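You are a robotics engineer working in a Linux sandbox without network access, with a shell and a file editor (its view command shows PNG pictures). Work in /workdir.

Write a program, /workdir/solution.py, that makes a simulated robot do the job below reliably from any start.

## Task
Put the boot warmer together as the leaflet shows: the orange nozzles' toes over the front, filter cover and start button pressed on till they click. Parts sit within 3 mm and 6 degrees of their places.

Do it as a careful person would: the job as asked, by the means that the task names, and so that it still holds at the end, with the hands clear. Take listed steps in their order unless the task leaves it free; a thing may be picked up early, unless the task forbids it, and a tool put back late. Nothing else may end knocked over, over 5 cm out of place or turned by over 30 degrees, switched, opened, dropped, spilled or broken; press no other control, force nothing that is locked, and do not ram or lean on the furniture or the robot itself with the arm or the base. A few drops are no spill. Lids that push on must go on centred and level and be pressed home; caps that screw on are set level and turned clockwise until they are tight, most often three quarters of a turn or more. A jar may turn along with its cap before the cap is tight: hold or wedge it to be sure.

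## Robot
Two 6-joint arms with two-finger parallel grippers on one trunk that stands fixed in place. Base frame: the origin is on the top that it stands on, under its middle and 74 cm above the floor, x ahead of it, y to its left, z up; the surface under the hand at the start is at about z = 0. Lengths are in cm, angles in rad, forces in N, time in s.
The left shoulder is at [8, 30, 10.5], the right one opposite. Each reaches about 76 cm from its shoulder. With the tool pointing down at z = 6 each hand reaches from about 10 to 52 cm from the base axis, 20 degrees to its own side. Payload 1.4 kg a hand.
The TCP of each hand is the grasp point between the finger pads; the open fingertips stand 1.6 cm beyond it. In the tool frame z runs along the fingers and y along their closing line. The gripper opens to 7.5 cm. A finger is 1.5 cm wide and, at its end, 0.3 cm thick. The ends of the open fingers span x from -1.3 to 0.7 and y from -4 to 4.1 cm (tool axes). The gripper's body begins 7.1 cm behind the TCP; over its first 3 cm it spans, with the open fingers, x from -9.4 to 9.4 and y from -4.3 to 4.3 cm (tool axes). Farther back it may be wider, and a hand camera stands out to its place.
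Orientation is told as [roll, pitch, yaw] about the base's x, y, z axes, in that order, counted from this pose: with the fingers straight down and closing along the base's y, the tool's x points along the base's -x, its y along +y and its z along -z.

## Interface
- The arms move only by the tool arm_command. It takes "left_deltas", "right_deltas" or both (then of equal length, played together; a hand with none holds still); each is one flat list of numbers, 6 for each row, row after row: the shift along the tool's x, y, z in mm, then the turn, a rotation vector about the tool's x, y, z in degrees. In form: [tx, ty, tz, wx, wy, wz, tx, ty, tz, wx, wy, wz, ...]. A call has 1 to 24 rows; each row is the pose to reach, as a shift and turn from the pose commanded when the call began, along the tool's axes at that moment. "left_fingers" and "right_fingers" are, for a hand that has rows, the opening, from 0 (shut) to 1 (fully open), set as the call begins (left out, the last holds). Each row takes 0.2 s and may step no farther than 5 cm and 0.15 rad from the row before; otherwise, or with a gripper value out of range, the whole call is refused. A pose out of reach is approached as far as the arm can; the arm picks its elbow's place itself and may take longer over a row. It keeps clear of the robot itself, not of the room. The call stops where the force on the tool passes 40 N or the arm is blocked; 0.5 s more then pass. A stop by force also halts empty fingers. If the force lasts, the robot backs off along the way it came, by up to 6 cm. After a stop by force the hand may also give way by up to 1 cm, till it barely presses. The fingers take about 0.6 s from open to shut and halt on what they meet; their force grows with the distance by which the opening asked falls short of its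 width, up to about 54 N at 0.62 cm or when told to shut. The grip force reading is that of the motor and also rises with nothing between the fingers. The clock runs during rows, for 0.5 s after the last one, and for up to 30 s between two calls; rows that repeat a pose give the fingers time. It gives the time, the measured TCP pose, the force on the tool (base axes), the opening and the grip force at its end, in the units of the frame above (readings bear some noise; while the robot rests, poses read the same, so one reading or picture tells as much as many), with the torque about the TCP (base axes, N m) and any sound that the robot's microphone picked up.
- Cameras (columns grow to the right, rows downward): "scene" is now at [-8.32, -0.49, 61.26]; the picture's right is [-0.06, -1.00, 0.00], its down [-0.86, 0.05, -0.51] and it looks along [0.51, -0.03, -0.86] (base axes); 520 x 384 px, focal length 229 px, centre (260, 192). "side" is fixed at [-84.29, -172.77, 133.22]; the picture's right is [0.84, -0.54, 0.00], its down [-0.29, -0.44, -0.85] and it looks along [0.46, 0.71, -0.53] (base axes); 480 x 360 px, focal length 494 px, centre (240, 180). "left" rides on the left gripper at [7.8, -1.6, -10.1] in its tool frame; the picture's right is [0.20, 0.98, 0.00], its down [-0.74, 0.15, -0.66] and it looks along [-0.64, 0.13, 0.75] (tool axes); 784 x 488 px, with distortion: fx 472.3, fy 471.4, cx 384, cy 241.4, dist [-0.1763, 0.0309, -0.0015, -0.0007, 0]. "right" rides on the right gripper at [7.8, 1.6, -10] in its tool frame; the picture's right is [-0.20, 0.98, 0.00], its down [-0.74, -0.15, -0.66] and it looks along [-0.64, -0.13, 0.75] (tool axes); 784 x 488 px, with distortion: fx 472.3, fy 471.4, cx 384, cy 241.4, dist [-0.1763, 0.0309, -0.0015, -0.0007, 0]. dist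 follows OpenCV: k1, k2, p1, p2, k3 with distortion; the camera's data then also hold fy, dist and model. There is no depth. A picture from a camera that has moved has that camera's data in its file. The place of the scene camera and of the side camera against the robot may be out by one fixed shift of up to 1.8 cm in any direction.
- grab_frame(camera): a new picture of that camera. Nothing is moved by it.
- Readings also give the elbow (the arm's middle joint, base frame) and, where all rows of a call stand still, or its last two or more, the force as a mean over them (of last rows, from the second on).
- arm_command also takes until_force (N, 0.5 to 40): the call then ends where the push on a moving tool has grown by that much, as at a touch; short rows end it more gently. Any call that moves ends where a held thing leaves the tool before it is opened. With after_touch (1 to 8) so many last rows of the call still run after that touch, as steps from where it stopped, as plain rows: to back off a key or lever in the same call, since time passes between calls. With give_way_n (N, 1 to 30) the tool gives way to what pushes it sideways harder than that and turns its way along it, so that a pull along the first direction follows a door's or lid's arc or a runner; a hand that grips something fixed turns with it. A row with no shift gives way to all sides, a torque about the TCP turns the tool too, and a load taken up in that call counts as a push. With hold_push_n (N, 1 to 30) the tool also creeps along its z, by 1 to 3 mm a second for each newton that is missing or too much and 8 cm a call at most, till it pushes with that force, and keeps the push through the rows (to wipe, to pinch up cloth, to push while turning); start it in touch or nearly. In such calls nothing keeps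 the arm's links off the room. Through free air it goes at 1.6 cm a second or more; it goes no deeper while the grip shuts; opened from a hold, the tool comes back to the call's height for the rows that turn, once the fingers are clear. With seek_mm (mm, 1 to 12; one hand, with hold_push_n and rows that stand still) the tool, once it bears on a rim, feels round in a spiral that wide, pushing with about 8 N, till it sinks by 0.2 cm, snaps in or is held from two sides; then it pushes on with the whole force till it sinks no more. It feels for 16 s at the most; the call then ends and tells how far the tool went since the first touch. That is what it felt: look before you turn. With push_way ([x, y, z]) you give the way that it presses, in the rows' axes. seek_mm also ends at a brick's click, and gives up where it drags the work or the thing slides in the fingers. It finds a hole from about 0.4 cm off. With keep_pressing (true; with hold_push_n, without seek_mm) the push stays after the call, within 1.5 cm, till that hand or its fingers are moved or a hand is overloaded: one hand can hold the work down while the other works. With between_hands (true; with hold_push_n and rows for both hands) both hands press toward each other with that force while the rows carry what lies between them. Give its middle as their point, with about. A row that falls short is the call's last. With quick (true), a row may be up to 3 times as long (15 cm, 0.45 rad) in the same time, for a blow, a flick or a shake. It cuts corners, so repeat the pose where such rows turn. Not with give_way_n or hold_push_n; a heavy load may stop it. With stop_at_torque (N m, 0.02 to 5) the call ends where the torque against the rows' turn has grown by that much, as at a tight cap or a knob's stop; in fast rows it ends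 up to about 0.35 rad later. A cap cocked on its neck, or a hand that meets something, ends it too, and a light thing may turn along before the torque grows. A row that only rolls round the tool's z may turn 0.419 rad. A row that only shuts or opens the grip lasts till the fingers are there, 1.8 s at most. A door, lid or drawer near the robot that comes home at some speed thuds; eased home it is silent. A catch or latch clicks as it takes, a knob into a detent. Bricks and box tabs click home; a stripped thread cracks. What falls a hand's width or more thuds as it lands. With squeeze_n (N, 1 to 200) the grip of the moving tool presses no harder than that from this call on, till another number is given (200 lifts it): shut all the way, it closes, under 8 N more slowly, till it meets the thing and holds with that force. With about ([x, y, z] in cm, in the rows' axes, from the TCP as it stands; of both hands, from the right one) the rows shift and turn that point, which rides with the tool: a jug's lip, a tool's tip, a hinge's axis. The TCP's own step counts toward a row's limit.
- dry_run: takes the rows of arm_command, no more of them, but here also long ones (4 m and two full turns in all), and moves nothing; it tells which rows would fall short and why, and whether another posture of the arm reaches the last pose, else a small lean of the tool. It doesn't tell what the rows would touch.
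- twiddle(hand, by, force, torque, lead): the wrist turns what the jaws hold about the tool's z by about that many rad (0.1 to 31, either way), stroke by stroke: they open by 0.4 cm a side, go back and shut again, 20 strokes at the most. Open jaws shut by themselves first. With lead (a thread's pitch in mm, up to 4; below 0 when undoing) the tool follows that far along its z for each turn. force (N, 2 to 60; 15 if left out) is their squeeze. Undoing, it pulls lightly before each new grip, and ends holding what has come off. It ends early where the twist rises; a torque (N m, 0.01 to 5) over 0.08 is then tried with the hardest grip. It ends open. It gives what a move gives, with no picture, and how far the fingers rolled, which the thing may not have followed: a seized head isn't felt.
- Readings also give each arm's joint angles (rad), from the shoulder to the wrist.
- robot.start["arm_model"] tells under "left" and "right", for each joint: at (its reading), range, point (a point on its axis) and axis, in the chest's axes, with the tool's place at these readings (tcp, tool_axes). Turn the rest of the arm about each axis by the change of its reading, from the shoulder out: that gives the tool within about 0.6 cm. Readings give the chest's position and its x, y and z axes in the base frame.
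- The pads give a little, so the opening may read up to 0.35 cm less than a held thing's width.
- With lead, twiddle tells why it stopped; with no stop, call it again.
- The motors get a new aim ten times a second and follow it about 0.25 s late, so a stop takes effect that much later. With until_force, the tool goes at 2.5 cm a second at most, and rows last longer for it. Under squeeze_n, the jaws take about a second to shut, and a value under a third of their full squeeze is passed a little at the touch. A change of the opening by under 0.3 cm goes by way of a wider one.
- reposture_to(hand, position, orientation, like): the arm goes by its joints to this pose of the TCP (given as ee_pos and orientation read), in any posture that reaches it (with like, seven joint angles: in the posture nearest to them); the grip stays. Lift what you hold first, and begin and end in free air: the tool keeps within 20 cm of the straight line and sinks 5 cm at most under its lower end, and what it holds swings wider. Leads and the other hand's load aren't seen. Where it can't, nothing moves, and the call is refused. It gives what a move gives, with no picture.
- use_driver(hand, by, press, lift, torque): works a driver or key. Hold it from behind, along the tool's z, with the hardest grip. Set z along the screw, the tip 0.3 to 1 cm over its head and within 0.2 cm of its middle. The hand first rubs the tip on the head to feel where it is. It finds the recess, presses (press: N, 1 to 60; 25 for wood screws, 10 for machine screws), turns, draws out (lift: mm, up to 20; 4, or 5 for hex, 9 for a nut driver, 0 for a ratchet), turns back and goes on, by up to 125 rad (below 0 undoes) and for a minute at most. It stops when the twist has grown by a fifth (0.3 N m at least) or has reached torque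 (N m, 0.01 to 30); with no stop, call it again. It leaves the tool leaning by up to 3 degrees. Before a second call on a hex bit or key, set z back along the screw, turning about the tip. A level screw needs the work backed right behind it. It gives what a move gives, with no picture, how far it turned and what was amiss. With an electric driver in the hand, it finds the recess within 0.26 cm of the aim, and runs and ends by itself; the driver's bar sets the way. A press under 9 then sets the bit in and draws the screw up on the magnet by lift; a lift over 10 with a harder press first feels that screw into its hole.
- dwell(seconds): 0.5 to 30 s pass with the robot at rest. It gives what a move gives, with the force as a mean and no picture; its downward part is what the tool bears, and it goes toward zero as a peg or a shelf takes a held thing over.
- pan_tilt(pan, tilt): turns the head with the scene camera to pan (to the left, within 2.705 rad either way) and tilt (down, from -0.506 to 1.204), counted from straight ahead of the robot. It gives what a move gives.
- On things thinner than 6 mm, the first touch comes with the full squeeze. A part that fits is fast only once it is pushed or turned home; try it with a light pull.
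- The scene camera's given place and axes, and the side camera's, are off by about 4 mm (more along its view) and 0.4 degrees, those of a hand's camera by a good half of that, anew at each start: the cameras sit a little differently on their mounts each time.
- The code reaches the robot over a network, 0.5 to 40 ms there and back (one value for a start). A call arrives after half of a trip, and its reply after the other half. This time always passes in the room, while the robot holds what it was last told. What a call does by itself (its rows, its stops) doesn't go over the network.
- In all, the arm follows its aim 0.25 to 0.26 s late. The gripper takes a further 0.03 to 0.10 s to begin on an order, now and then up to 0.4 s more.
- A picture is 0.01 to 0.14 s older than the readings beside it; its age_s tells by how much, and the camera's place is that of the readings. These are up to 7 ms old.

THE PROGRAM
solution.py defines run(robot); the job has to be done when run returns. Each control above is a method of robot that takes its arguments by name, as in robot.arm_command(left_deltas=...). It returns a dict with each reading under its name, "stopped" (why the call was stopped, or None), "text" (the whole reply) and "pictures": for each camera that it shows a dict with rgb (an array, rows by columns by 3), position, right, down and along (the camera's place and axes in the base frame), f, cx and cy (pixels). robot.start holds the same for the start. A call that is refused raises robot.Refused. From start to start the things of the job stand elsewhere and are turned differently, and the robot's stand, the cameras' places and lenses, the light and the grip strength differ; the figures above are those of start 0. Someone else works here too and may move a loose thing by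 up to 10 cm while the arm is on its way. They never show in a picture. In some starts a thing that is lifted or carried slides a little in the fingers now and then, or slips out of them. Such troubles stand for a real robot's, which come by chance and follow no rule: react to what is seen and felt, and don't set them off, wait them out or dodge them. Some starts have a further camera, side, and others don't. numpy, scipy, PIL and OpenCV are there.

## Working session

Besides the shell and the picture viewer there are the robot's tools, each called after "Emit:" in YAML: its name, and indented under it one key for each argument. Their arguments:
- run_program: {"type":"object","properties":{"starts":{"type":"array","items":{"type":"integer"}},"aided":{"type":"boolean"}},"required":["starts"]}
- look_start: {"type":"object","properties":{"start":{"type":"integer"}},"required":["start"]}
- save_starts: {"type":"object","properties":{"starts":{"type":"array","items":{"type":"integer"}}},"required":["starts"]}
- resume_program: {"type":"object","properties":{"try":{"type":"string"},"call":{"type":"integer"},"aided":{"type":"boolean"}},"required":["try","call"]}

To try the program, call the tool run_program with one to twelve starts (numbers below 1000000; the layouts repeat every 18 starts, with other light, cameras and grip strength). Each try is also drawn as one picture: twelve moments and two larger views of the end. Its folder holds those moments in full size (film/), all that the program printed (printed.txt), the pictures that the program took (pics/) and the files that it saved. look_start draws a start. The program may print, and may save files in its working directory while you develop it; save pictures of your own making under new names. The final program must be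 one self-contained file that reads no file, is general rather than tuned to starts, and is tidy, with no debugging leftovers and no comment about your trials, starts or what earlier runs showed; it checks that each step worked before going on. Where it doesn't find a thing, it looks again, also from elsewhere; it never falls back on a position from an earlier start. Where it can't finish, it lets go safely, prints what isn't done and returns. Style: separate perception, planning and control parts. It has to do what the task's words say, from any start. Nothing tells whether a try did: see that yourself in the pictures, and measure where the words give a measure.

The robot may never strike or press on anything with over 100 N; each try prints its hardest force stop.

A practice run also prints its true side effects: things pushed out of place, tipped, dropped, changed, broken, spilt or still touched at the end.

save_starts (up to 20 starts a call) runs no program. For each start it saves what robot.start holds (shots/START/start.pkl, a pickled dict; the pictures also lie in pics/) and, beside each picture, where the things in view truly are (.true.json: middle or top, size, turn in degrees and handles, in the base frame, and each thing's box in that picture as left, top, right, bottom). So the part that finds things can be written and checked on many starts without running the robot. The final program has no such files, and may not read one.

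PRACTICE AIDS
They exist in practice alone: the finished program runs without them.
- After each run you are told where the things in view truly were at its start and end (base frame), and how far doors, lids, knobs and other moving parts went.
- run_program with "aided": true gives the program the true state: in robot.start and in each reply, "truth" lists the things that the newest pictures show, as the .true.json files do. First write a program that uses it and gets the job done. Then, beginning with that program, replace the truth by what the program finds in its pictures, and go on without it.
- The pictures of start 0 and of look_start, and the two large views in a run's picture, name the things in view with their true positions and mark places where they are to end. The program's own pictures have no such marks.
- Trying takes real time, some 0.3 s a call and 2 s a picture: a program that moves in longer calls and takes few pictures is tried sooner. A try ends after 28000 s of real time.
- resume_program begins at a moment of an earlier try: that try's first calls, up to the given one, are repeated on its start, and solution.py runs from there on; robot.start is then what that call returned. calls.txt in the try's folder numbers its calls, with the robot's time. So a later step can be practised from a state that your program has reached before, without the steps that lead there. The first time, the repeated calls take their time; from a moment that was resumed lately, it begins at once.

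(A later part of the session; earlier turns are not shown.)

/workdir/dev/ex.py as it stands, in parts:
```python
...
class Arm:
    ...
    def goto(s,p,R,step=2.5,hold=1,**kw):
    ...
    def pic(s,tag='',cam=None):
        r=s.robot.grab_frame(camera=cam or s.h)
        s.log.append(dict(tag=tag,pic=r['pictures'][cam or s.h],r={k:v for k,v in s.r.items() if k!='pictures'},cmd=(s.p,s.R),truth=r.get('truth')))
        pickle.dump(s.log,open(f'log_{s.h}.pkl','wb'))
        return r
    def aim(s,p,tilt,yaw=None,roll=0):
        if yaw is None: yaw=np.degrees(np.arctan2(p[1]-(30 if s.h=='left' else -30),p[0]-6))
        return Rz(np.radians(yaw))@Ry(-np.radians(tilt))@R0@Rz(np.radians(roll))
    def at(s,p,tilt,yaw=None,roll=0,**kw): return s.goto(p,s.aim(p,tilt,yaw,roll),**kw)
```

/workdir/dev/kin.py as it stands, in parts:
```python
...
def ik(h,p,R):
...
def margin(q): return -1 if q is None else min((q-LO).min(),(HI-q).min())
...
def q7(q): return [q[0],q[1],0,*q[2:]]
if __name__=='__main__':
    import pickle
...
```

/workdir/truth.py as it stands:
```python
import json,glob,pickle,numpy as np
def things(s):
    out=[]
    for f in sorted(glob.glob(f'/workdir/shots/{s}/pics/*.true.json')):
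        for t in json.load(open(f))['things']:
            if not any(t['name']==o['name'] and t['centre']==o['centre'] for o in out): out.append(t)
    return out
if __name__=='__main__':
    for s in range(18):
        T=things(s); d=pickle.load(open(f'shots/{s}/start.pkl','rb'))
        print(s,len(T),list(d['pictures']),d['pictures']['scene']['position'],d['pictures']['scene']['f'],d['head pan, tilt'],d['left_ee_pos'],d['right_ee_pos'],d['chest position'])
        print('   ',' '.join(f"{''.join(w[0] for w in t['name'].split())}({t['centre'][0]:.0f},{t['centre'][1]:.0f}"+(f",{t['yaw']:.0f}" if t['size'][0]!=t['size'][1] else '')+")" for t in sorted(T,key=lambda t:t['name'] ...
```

```bash
cd /workdir; head -8 runs/004_start7/printed.txt; cat > dev/mont.py <<'E'
import sys,cv2,numpy as np
def mont(ims,cols,out,scale=1.0):
    h=max(i.shape[0] for i in ims); w=max(i.shape[1] for i in ims)
    ims=[cv2.copyMakeBorder(i,0,h-i.shape[0],0,w-i.shape[1],cv2.BORDER_CONSTANT) for i in ims]
    while len(ims)%cols: ims.append(np.zeros_like(ims[0]))
    m=np.vstack([np.hstack(ims[i:i+cols]) for i in range(0,len(ims),cols)])
    if scale!=1: m=cv2.resize(m,None,fx=scale,fy=scale,interpolation=cv2.INTER_AREA if scale<1 else cv2.INTER_CUBIC)
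    cv2.imwrite(out,m)
if __name__=='__main__':
    out,cols,scale=sys.argv[1],int(sys.argv[2]),float(sys.argv[3])
    ims=[]
    for f in sys.argv[4:]:
        i=cv2.imread(f)
        if 'left' in f or 'right' in f: i=i[::-1,::-1].copy()
        cv2.putText(i,f.split('/')[-1][:-4],(4,16),0,0.5,(0,255,255),1); ims.append(i)
    mont(ims,cols,out,scale)
E
ls runs/004_start7/pics/*.png | xargs -n1 basename | tr '\n' ' '; P=($(ls runs/004_start7/pics/*.png | grep -v 000_)); python3 dev/mont.py v/a.png 2 1.2 ${P[@]:0:4}; python3 dev/mont.py v/b.png 2 1.0 ${P[@]:5:6};  python3 dev/mont.py v/c.png 2 1.0 ${P[@]:12:6}
```

```text
0.9 cmd [40.04 29.62 10.21] err [ 0.01 -0.03 -0.01] [0. 0. 0.] dq [ 0.    -0.001  0.     0.     0.     0.   ] F [-0.3, 0.5, -0.3] 7.5  
1.9 cmd [ 39.86 -29.65  11.9 ] err [ 0.    0.02 -0.01] [-0.  -0.1 -0. ] dq [ 0.    -0.001 -0.001  0.    -0.002  0.   ] F [-0.2, 0.8, 0.6] 7.5  
3.8 cmd [40. 30. 24.] err [-0.13 -0.12 -0.07] [ 0.1  0.7 -0.1] dq [ 0.005  0.007 -0.007  0.015  0.002  0.002] F [2.3, 0.1, 1.8] 7.5  
5.7 cmd [ 40. -30.  24.] err [-0.07 -0.05 -0.08] [ 0.1  0.3 -0.2] dq [-0.003  0.002 -0.     0.004 -0.004  0.002] F [-1.9, 0.5, -2.8] 7.5  
8.0 cmd [46. 14. 26.] err [-0.12 -0.07 -0.05] [ 0.1  0.1 -0.1] dq [ 0.003 -0.004  0.006  0.     0.002  0.001] F [-6.9, 5.5, -7.1] 7.5  
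9.7 cmd [48.  2. 26.] err [ 0.26 -0.12  0.31] [-0.1 -0.2  0.1] dq [-0.002  0.017 -0.037  0.016 -0.001 -0.001] F [-3.1, 3.2, -3.0] 7.5  
11.6 cmd [52. 14. 33.] err [ 0.11 -0.09  0.07] [-0.2 -0.3  0.4] dq [ 0.003  0.003 -0.005 -0.003  0.008  0.007] F [-2.6, 1.4, -2.5] 7.5  
UNREACH [52.  2. 33.] None
000_left.png 000_right.png 000_scene.png 000_side.png 007_left.png 009_left.png 012_left.png 013_left.png 015_left.png 017_left.png 020_left.png 022_left.png 024_left.png 026_left.png 029_left.png 031_left.png 033_right.png 036_right.png 038_right.png 040_right.png 046_left.png 047_right.png 048_scene.png 
```

View /workdir/v/a.png

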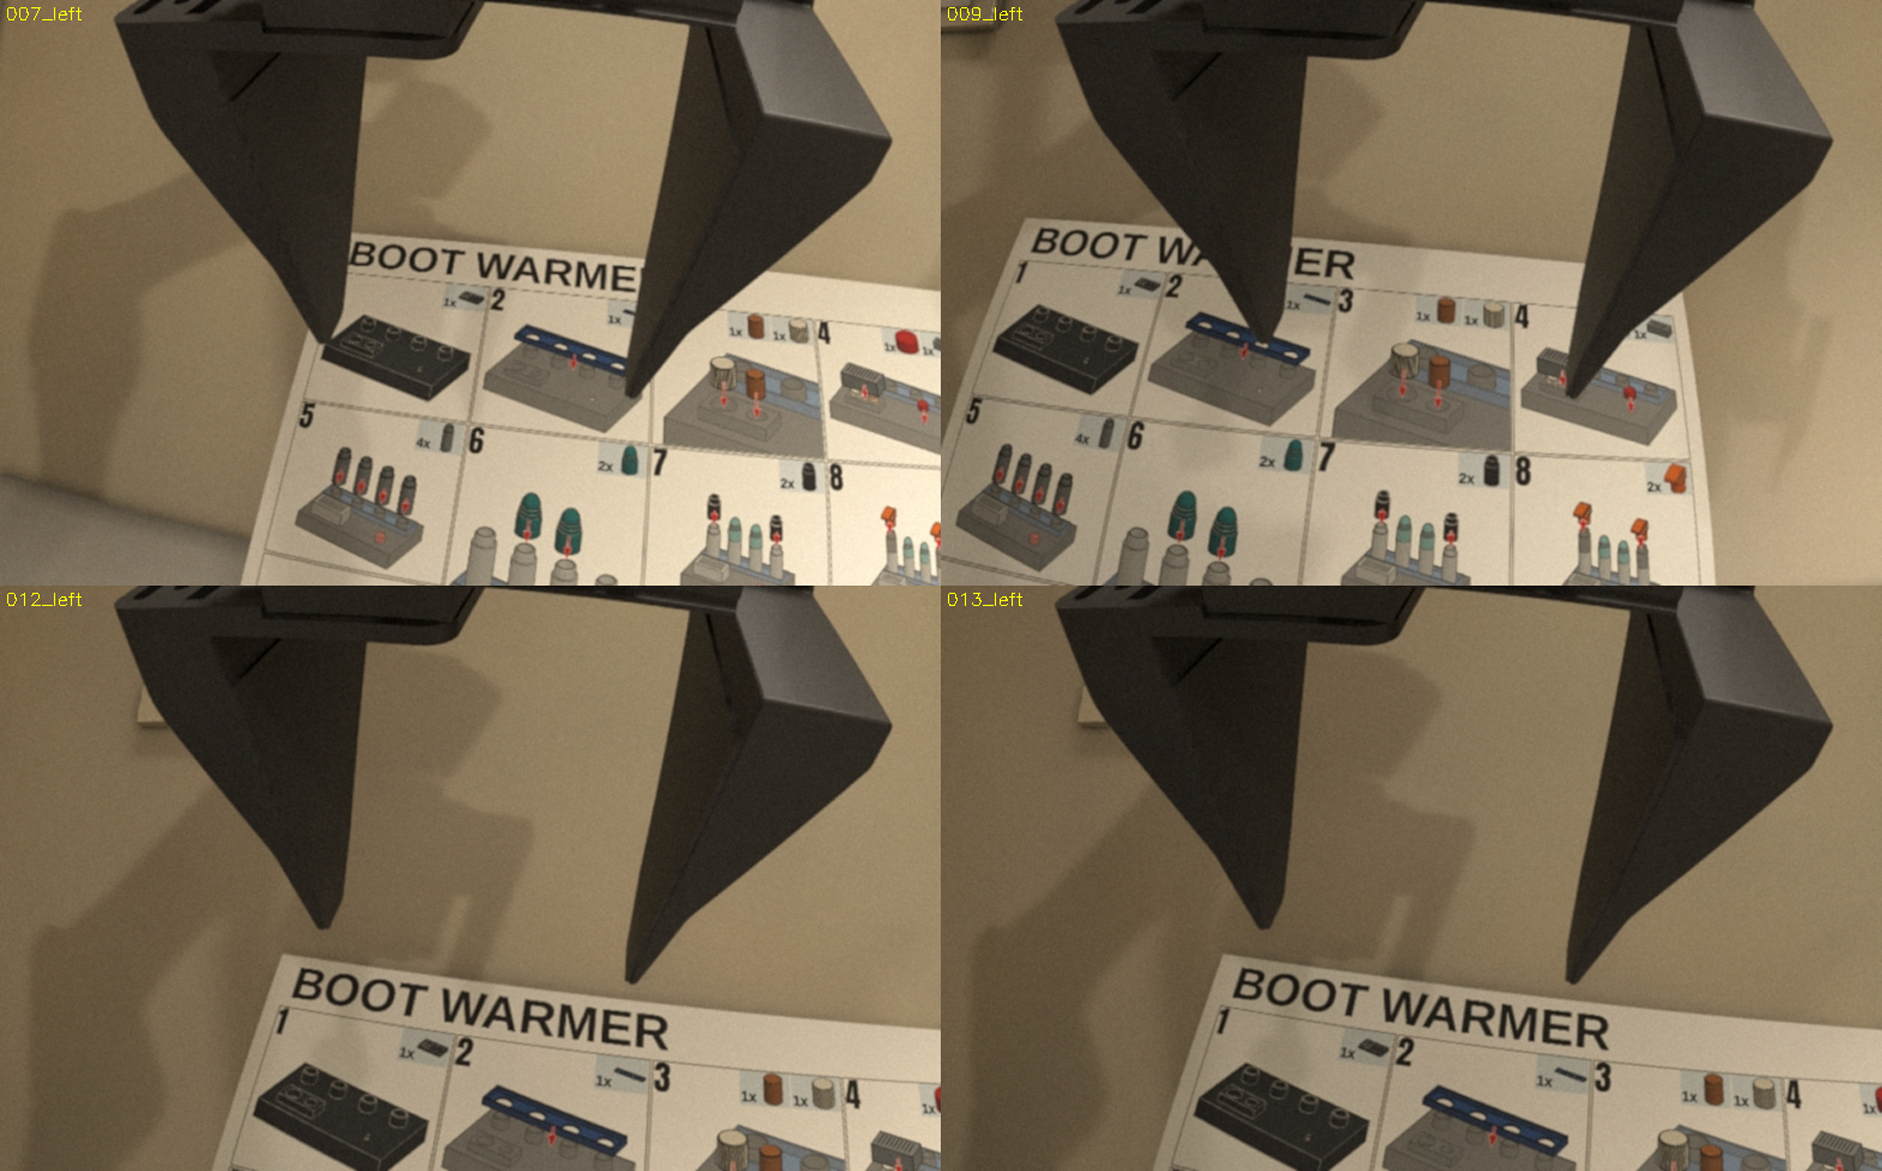

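View /workdir/v/b.png

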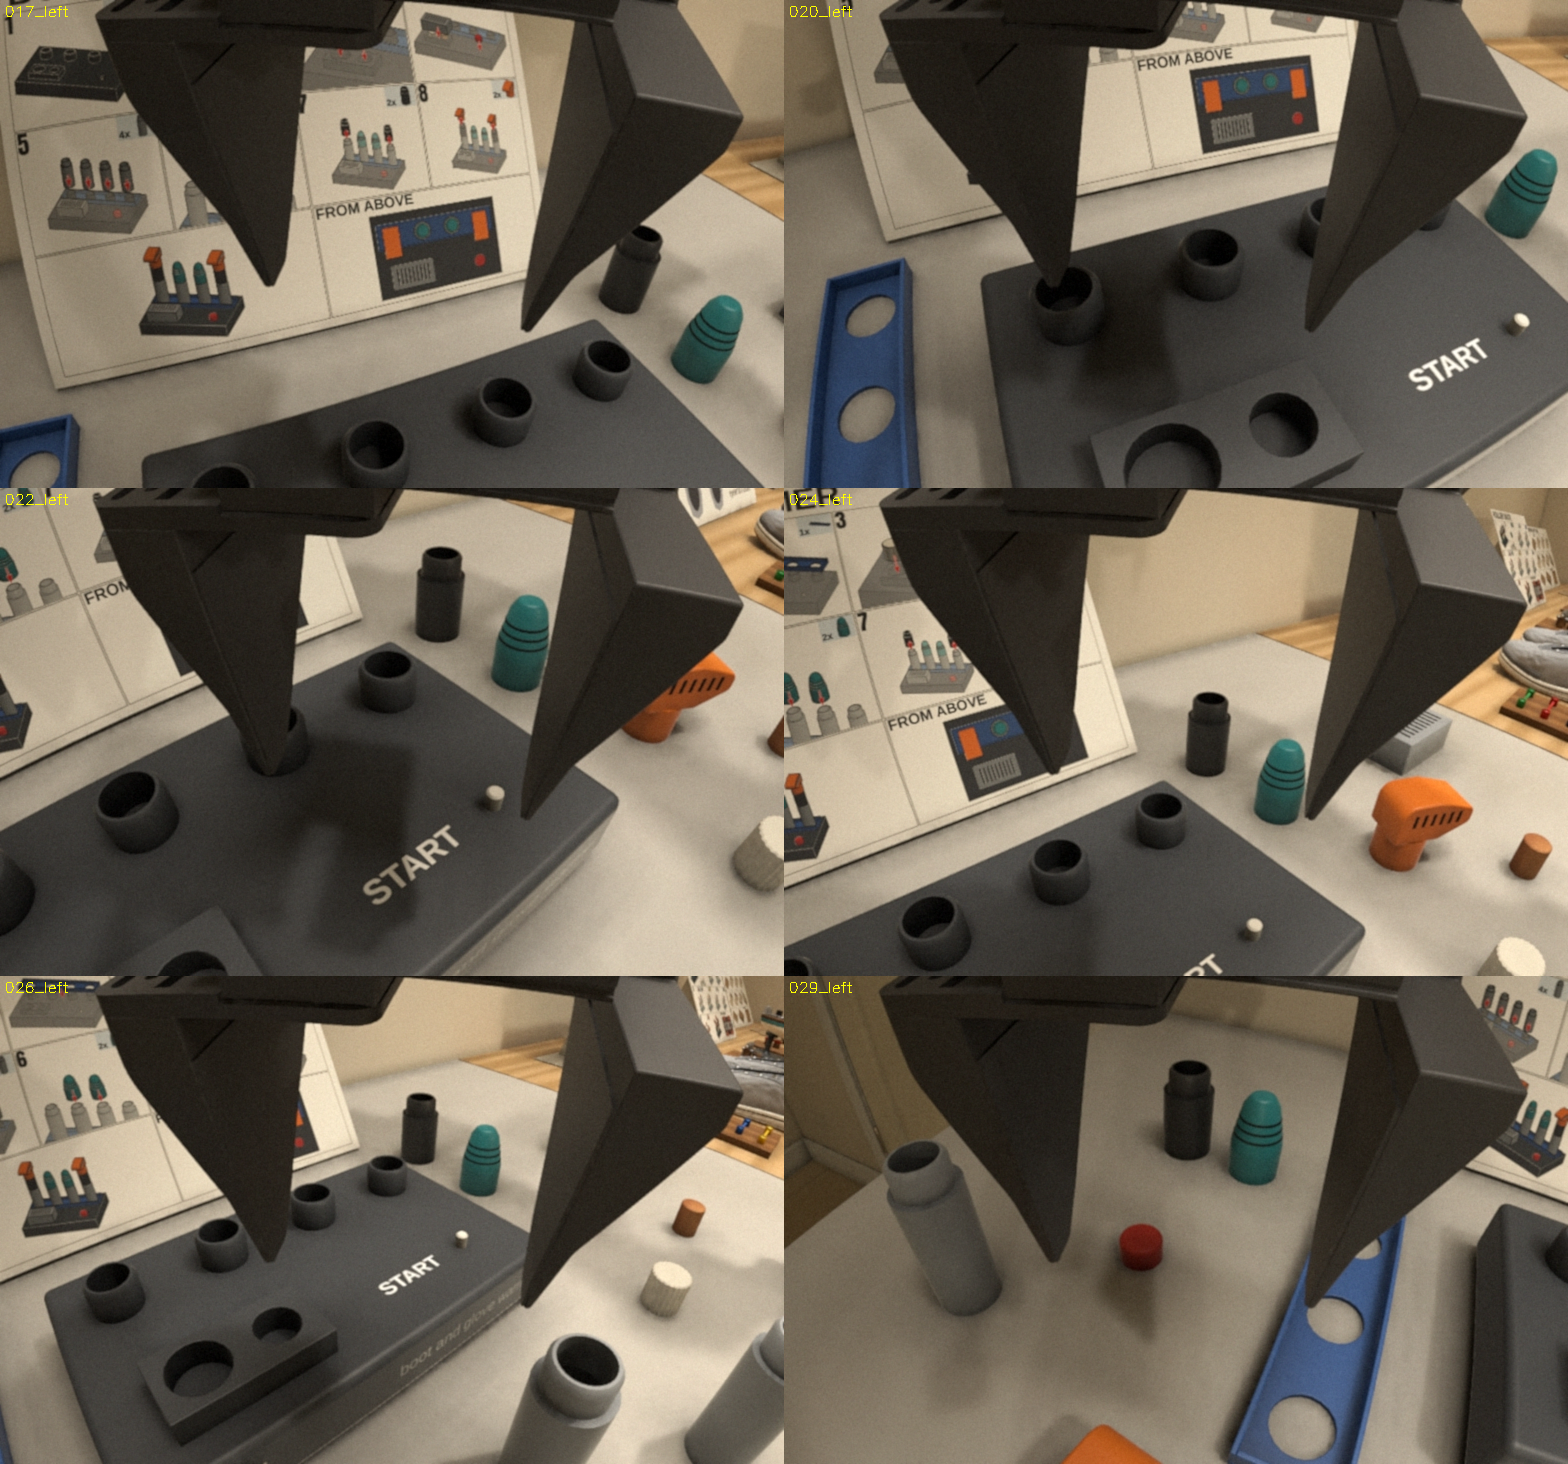

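View /workdir/v/c.png

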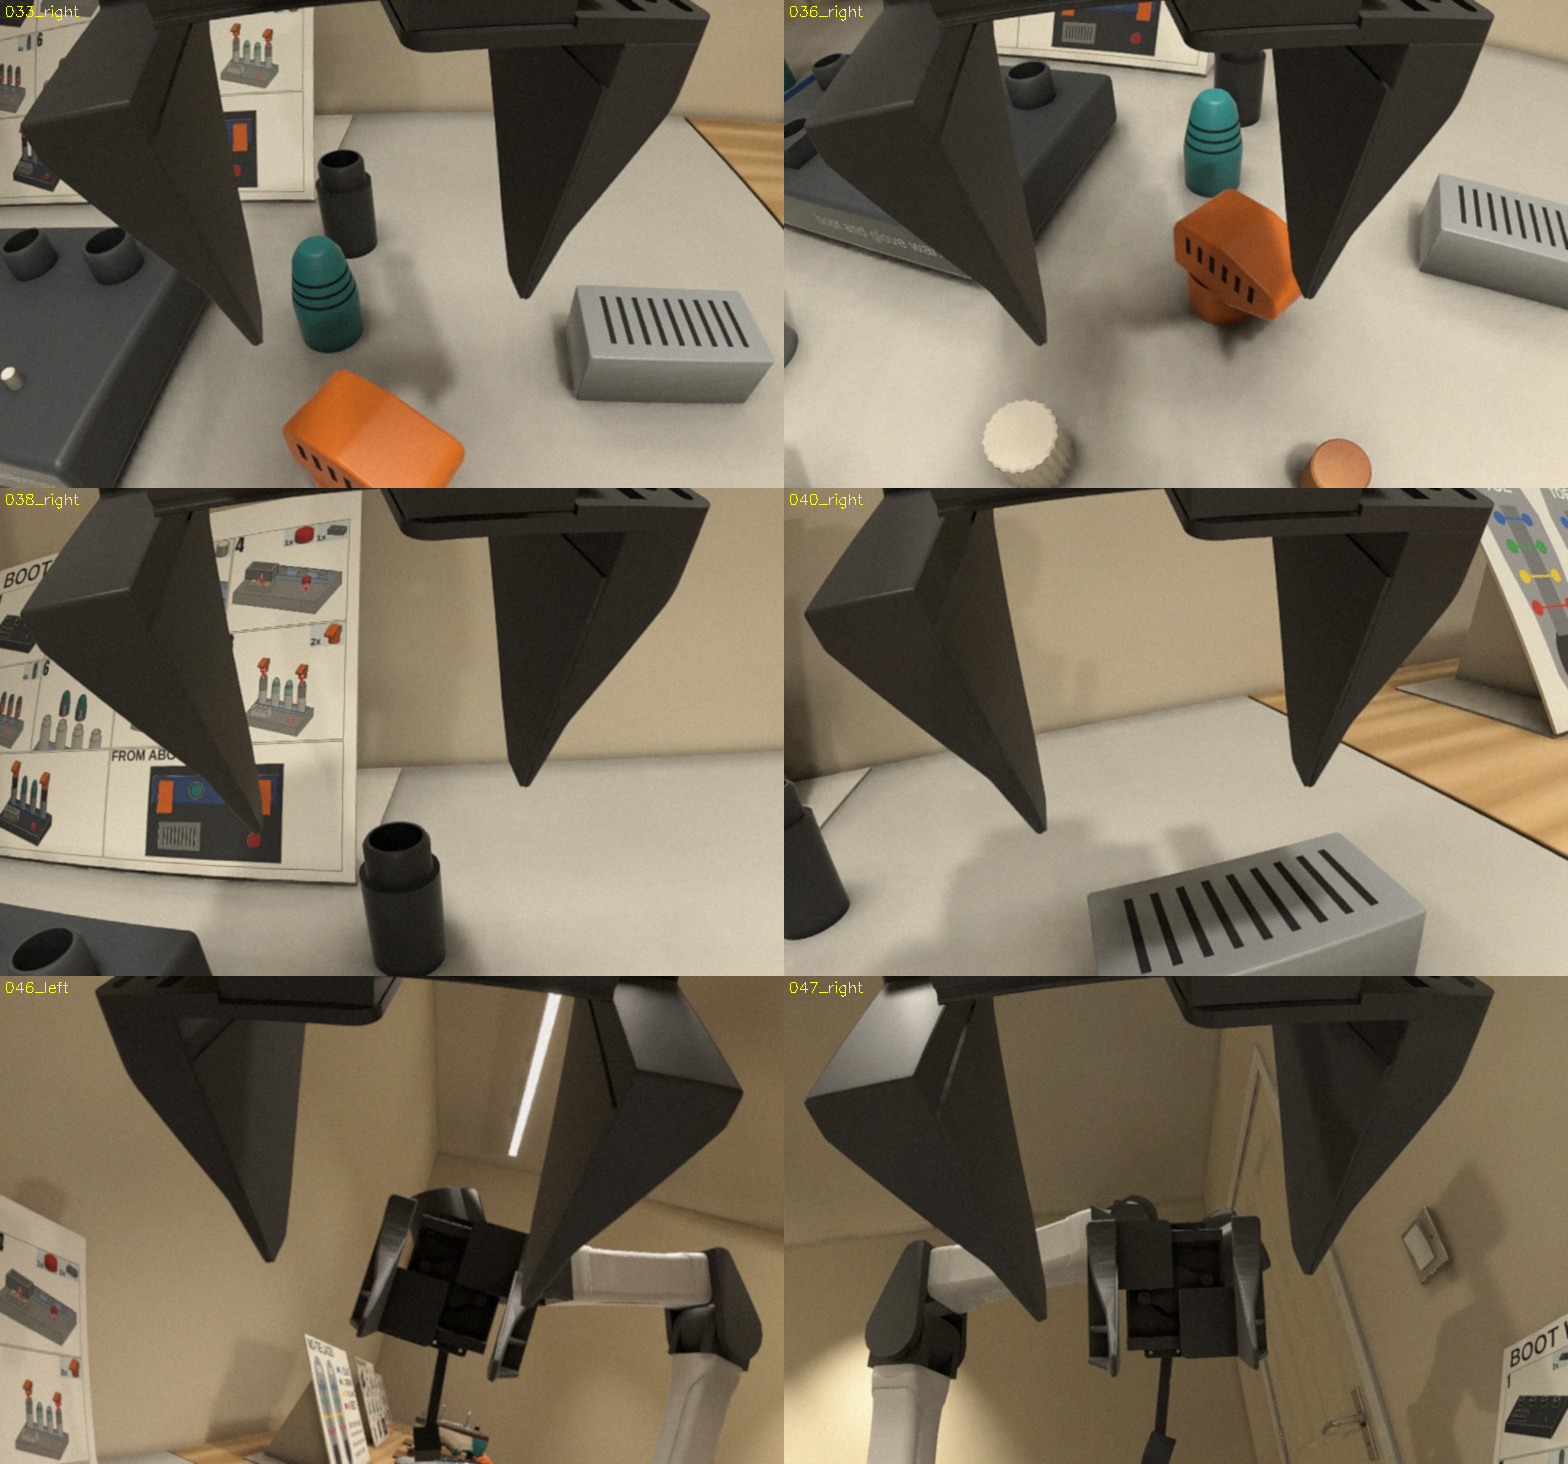

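```bash
cd /workdir
cat > solution.py <<'E'
import sys; sys.path.insert(0,'/workdir/dev')
from ex import *
import time
def run(robot):
    t0=time.time()
    L=Arm(robot,'left');R=Arm(robot,'right')
    L.at([40,30,24],30); R.at([40,-30,24],30)
    def look(A,tgt,d,tilt,dyaw,roll=0,tag='base'):
        tgt=np.array(tgt,float)
        y=np.degrees(np.arctan2(tgt[1]-(30 if A.h=='left' else -30),tgt[0]-6))
        Rm=A.aim(tgt,tilt,y+dyaw,roll)
        cam=np.array([7.8,-1.6 if A.h=='left' else 1.6,-10.1]); ax=np.array([-0.52,0.11 if A.h=='left' else -0.11,0.85])
        p=tgt-Rm@(cam+ax*d)
        if p[2]<13.5 or margin(ik(A.h,p,Rm))<0.03: print('skip',p); return
        A.goto(p,Rm,step=3.5); A.pic(tag)
    for A in (L,R):
        s=1 if A is L else -1
        for tgt,d,tilt,dyaw,roll in [((36,6,5),30,10,0,0),((36,6,5),38,20,0,0),((36,6,5),45,30,0,0),((36,10,5),28,5,20,0),((36,0,5),28,10,-20,0),
              ((38,6,5),30,25,0,50),((38,6,5),30,25,0,-50),((34,6,5),28,20,0,90),((34,6,5),28,20,0,-90),((34,6,5),36,35,30*s,100*s),((34,6,5),36,35,-30*s,-100*s),
              ((34,6,5),36,35,30*s,-100*s),((34,6,5),36,35,-30*s,100*s),((36,6,5),30,10,0,0),((38,6+8*s,5),25,5,0,0),((40,6,5),32,20,35*s,0)]:
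            look(A,tgt,d,tilt,dyaw,roll)
        A.at([36,30*s,24],30)
    print('real',time.time()-t0)
E
```

```text
(no output)
```

Emit:
run_program:
  starts: [7]

```text
start 7: the program ran to its end; ended at 88 s after 55 calls; force stops 0; side effects: none; picture: runs/005_start7/film.png
truly, at the start (base frame, cm): boot warmer base middle [35.8, 5.6, 3.6], turned -90.0 degrees; drip pan middle [37.6, 28.8, 0.8], turned 0.0 degrees; long grey tube middle [11.6, 12.7, 5.2], turned -112.0 degrees; long grey tube middle [25.9, 49.6, 5.2], turned -22.0 degrees; long grey tube middle [18.2, 3.5, 5.2], turned -48.0 degrees; long grey tube middle [10.7, -5.8, 5.2], turned -57.0 degrees; short black tube middle [46.0, 44.2, 3.7], turned 9.0 degrees; orange boot nozzle middle [17.6, 34.7, 3.2], turned -98.0 degrees; teal glove nozzle middle [45.6, 38.2, 3.4], turned -93.0 degrees; short black tube middle [49.1, -18.2, 3.7], turned 51.0 degrees; orange boot nozzle middle [29.8, -22.6, 3.2], turned -30.0 degrees; teal glove nozzle middle [40.2, -18.3, 3.4], turned 130.0 degrees; air filter middle [19.1, -15.8, 1.6], turned -73.0 degrees; cedar cartridge middle [21.5, -28.4, 1.6], turned 90.0 degrees; filter cover middle [37.7, -37.7, 1.9], turned -93.0 degrees; start button middle [33.5, 41.5, 0.9], turned 3.0 degrees
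truly, at the end (base frame, cm): boot warmer base middle [35.8, 5.6, 3.6], turned -90.0 degrees; drip pan middle [37.6, 28.8, 0.8], turned 0.0 degrees; long grey tube middle [11.6, 12.7, 5.2], turned -112.0 degrees; long grey tube middle [25.9, 49.6, 5.2], turned -22.0 degrees; long grey tube middle [18.2, 3.5, 5.2], turned -48.0 degrees; long grey tube middle [10.7, -5.8, 5.2], turned -57.0 degrees; short black tube middle [46.0, 44.2, 3.7], turned 9.0 degrees; orange boot nozzle middle [17.6, 34.7, 3.2], turned -98.0 degrees; teal glove nozzle middle [45.6, 38.2, 3.4], turned -93.0 degrees; short black tube middle [49.1, -18.2, 3.7], turned 51.0 degrees; orange boot nozzle middle [29.8, -22.6, 3.2], turned -30.0 degrees; teal glove nozzle middle [40.2, -18.3, 3.4], turned 130.0 degrees; air filter middle [19.1, -15.8, 1.6], turned -73.0 degrees; cedar cartridge middle [21.5, -28.4, 1.6], turned 90.0 degrees; filter cover middle [37.7, -37.7, 1.9], turned -93.0 degrees; start button middle [33.5, 41.5, 0.9], turned 3.0 degrees
.4] 7.5  
44.5 cmd [31.98 15.72 15.65] err [-0.03 -0.03  0.23] [ 0.1 -0.3  0.2] dq [ 0.004 -0.002 -0.006  0.007  0.004  0.005] F [2.0, -1.5, 0.7] 7.5  
46.3 cmd [25.84  4.13 18.05] err [0.09 0.12 0.03] [ 0.3  0.6 -0.4] dq [-0.007  0.007 -0.01   0.009 -0.008 -0.013] F [0.6, -2.1, 2.5] 7.5  
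49.4 cmd [36. 30. 24.] err [-0.04  0.15 -0.02] [0.3 0.5 0.3] dq [ 0.     0.005 -0.009  0.009  0.007  0.002] F [1.8, -0.7, 1.9] 7.5  
skip [28.0644775  -0.86714211 18.81158361]
52.1 cmd [21.96 -6.82 21.77] err [-0.07  0.25  0.03] [ 0.3 -0.1 -0.1] dq [ 0.006 -0.    -0.001 -0.004  0.002  0.007] F [-2.7, -4.8, -4.6] 7.5  
53.4 cmd [ 15.77 -13.05  21.58] err [-0.11  0.14 -0.13] [-0.2  0.1  0.3] dq [ 0.008  0.001  0.003 -0.003  0.     0.003] F [1.7, 0.1, 1.8] 7.5  
skip [32.28289883  2.8423708  18.05869454]
55.4 cmd [27.18 -2.48 17.32] err [ 0.03 -0.14  0.08] [ 0.2 -0.2  0.2] dq [-0.002 -0.009  0.008 -0.005  0.    -0.007] F [-2.0, -2.2, -3.0] 7.5  
57.1 cmd [26.16  3.32 17.39] err [ 0.15 -0.1  -0.14] [-0.3 -0.  -0. ] dq [-0.004  0.003 -0.002  0.003  0.001 -0.004] F [-1.5, -2.8, -2.0] 7.5  
60.8 cmd [33.52 -6.39 16.29] err [0.02 0.17 0.07] [-0.1 -0.1 -0.1] dq [ 0.005  0.006 -0.008  0.004  0.004  0.003] F [4.3, 5.6, 4.6] 7.5  
65.5 cmd [26.64  7.55 18.38] err [0.02 0.01 0.11] [0.4 0.1 0.1] dq [-0.002 -0.002 -0.    -0.002 -0.006 -0.001] F [-2.2, -2.9, -5.7] 7.5  
70.9 cmd [34.36 -3.33 16.98] err [-0.11  0.08 -0.02] [-0.2  0.  -0. ] dq [ 0.004  0.004 -0.004  0.005  0.003  0.004] F [2.8, 4.0, 2.5] 7.5  
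72.2 cmd [35.61 -2.95 17.37] err [ 0.06  0.03 -0.11] [-0.3  0.2 -0. ] dq [-0.     0.008 -0.008  0.006  0.001  0.001] F [1.7, 2.3, 0.5] 7.5  
73.9 cmd [26.99 -8.9  21.55] err [-0.09 -0.17 -0.16] [0.2 0.3 0.1] dq [-0.003 -0.009  0.009 -0.002 -0.008 -0.   ] F [0.3, 1.0, 1.2] 7.5  
79.2 cmd [22.62 -0.81 24.21] err [-0.06 -0.08 -0.03] [-0.2 -0.3  0.3] dq [ 0.001 -0.003  0.002  0.002  0.003 -0.007] F [-1.6, 0.2, -1.1] 7.5  
skip [22.41412545 12.45611827 24.21332995]
skip [43.39957082 -7.5242353  21.54717885]
skip [28.0644775  -0.86714211 18.81158361]
82.1 cmd [32.61 -5.19 15.65] err [0.01 0.12 0.2 ] [ 0.6 -0.2 -0.4] dq [-0.001 -0.004 -0.003 -0.002 -0.004  0.006] F [-3.2, -2.3, -2.0] 7.5  
84.0 cmd [25.75  5.03 18.05] err [-0.06 -0.19 -0.06] [-0.3  0.5  0.1] dq [-0.003 -0.     0.001  0.008 -0.007 -0.004] F [-1.3, -1.4, -1.8] 7.5  
88.4 cmd [ 36. -30.  24.] err [-0.19 -0.07 -0.22] [-0.2  0.5 -0.5] dq [ 0.    -0.002  0.007  0.002  0.007  0.005] F [1.2, 0.2, 1.0] 7.5  
real 85.32103872299194
```

```bash
cd /workdir; P=($(ls runs/005_start7/pics/*.png | grep -v 000_)); python3 dev/mont.py v/a.png 5 0.48 ${P[@]}; python3 -c "
import cv2,numpy as np
a=cv2.imread('runs/004_start7/pics/022_left.png')[::-1,::-1][130:400,60:640]
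b=cv2.imread('runs/004_start7/pics/020_left.png')[::-1,::-1][218:488,180:760]
m=np.vstack([a,b]).astype(float)/255
m=np.clip((m/0.5),0,1)**0.8*255
cv2.imwrite('v/b.png',cv2.resize(m.astype('uint8'),None,fx=2.5,fy=2.5,interpolation=cv2.INTER_CUBIC))"
```

```text
(no output)
```

View /workdir/v/a.png

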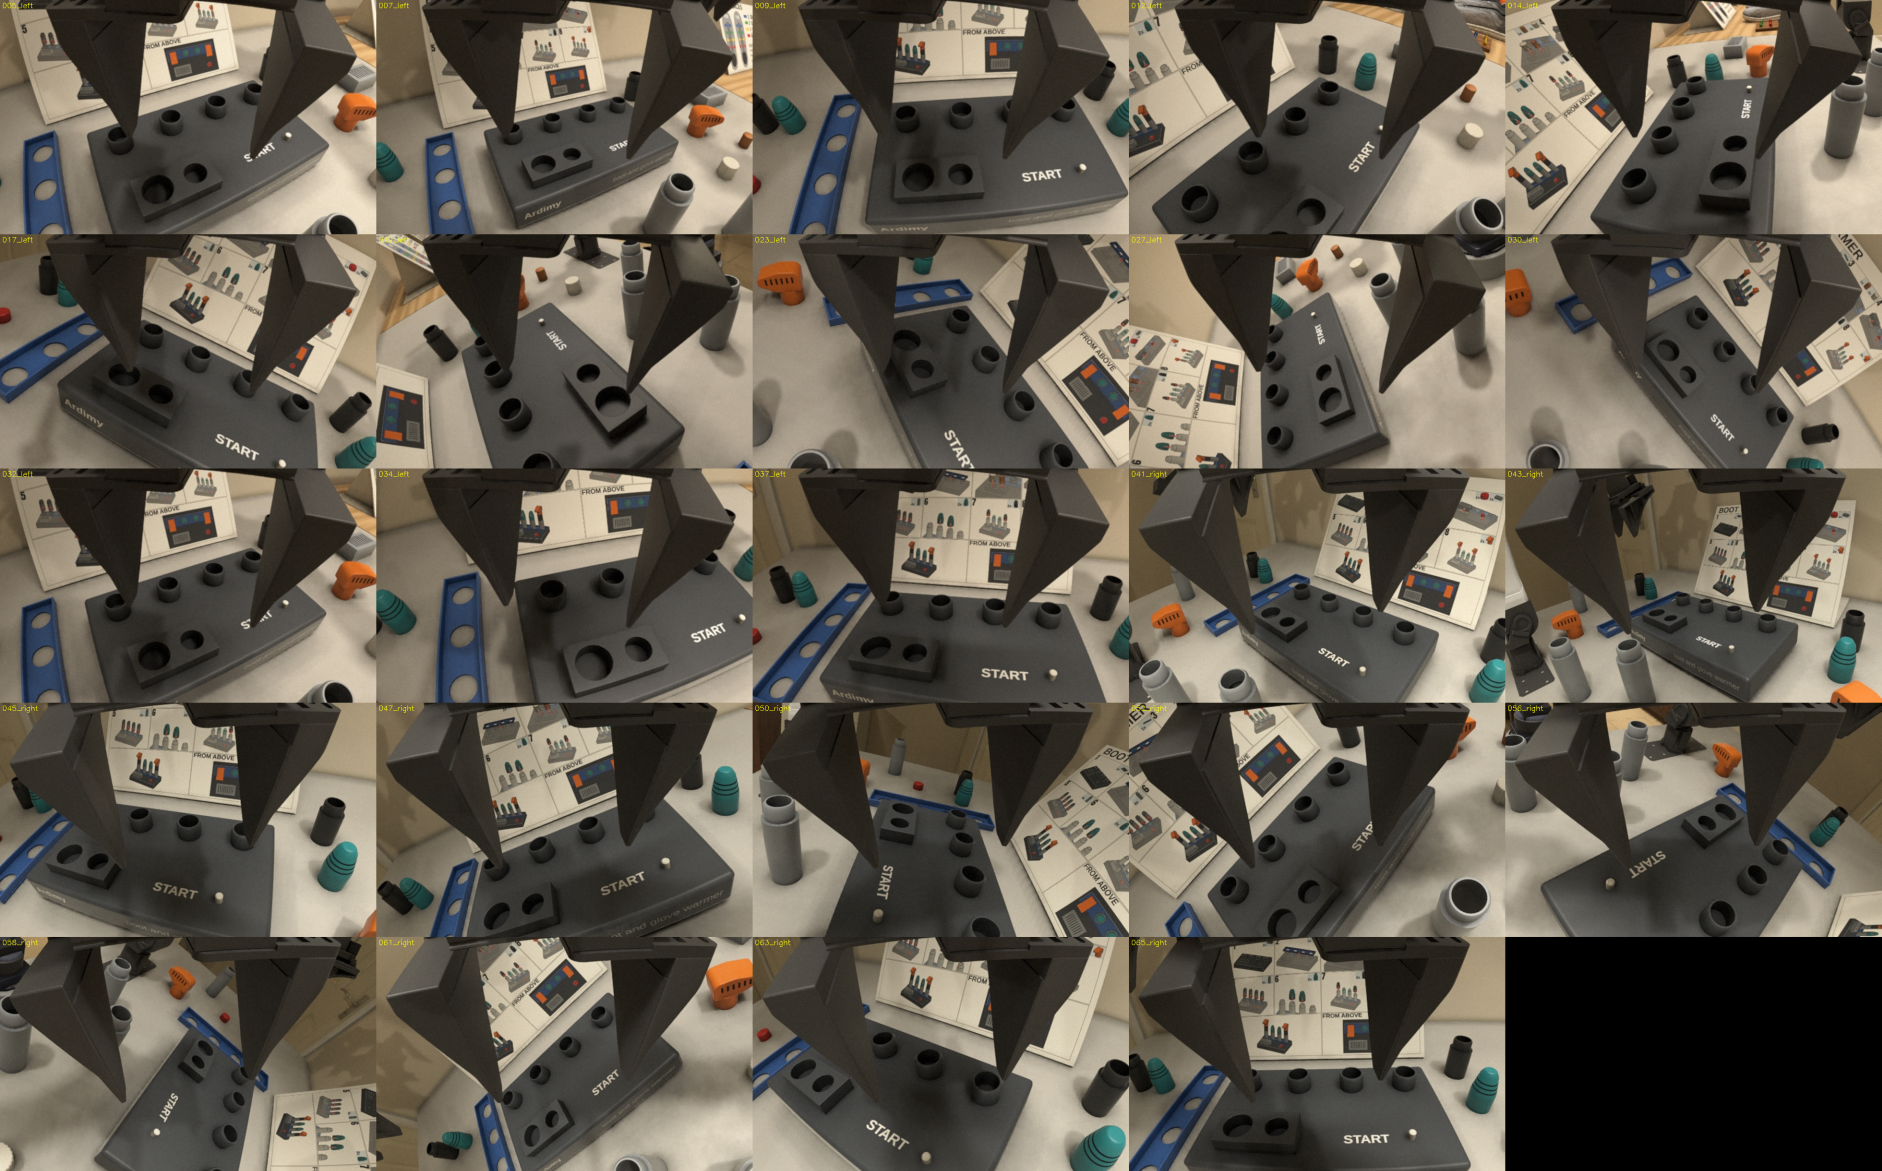

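View /workdir/v/b.png

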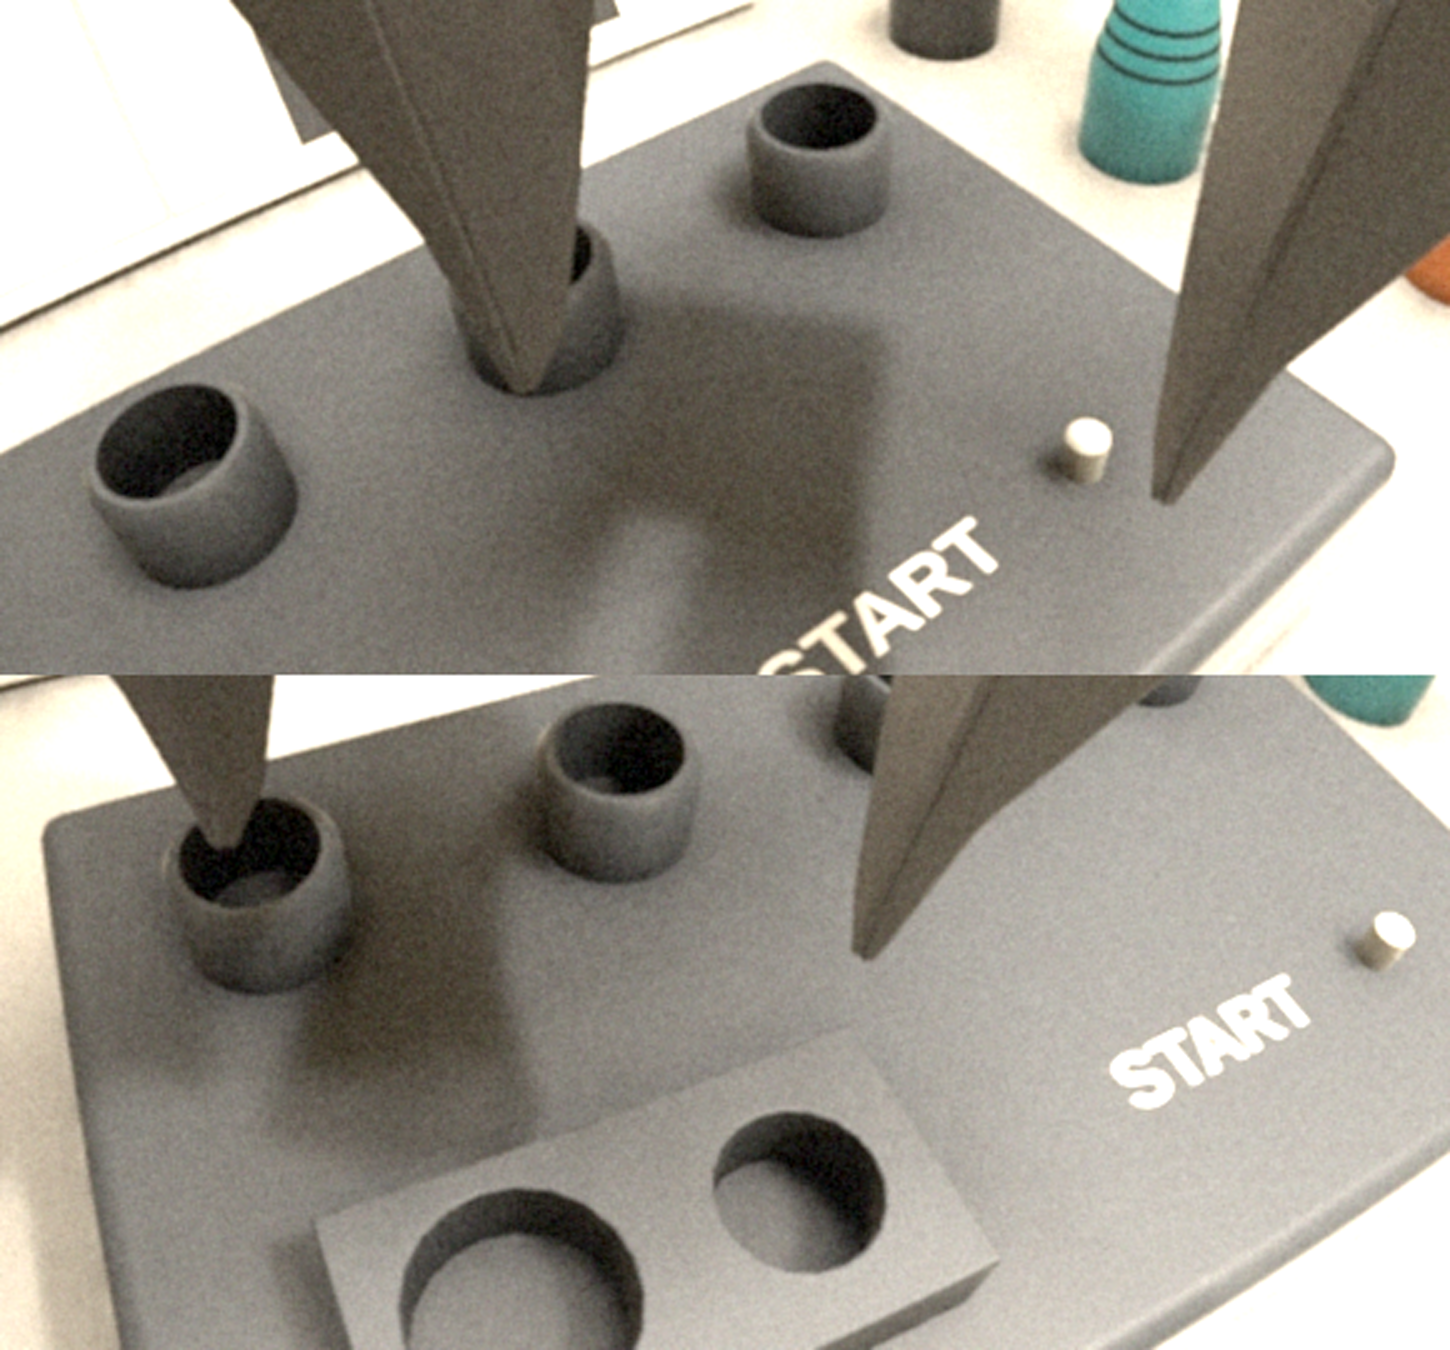

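```bash
cd /workdir; cat > dev/rect.py <<'E'
import cv2,numpy as np,pickle,sys
sys.path.insert(0,'/workdir/dev')
L=pickle.load(open('/workdir/runs/005_start7/log_right.pkl','rb'))
e=L[-1]; p=e['pic']; im=p['rgb'][::-1,::-1,::-1]
m=np.clip((im/255./0.6),0,1)**0.8*255
m=cv2.resize(m.astype('uint8')[200:488],None,fx=2.4,fy=2.4,interpolation=cv2.INTER_CUBIC)
cv2.imwrite('/workdir/v/a.png',m)
E
python3 dev/rect.py
```

```text
(no output)
```

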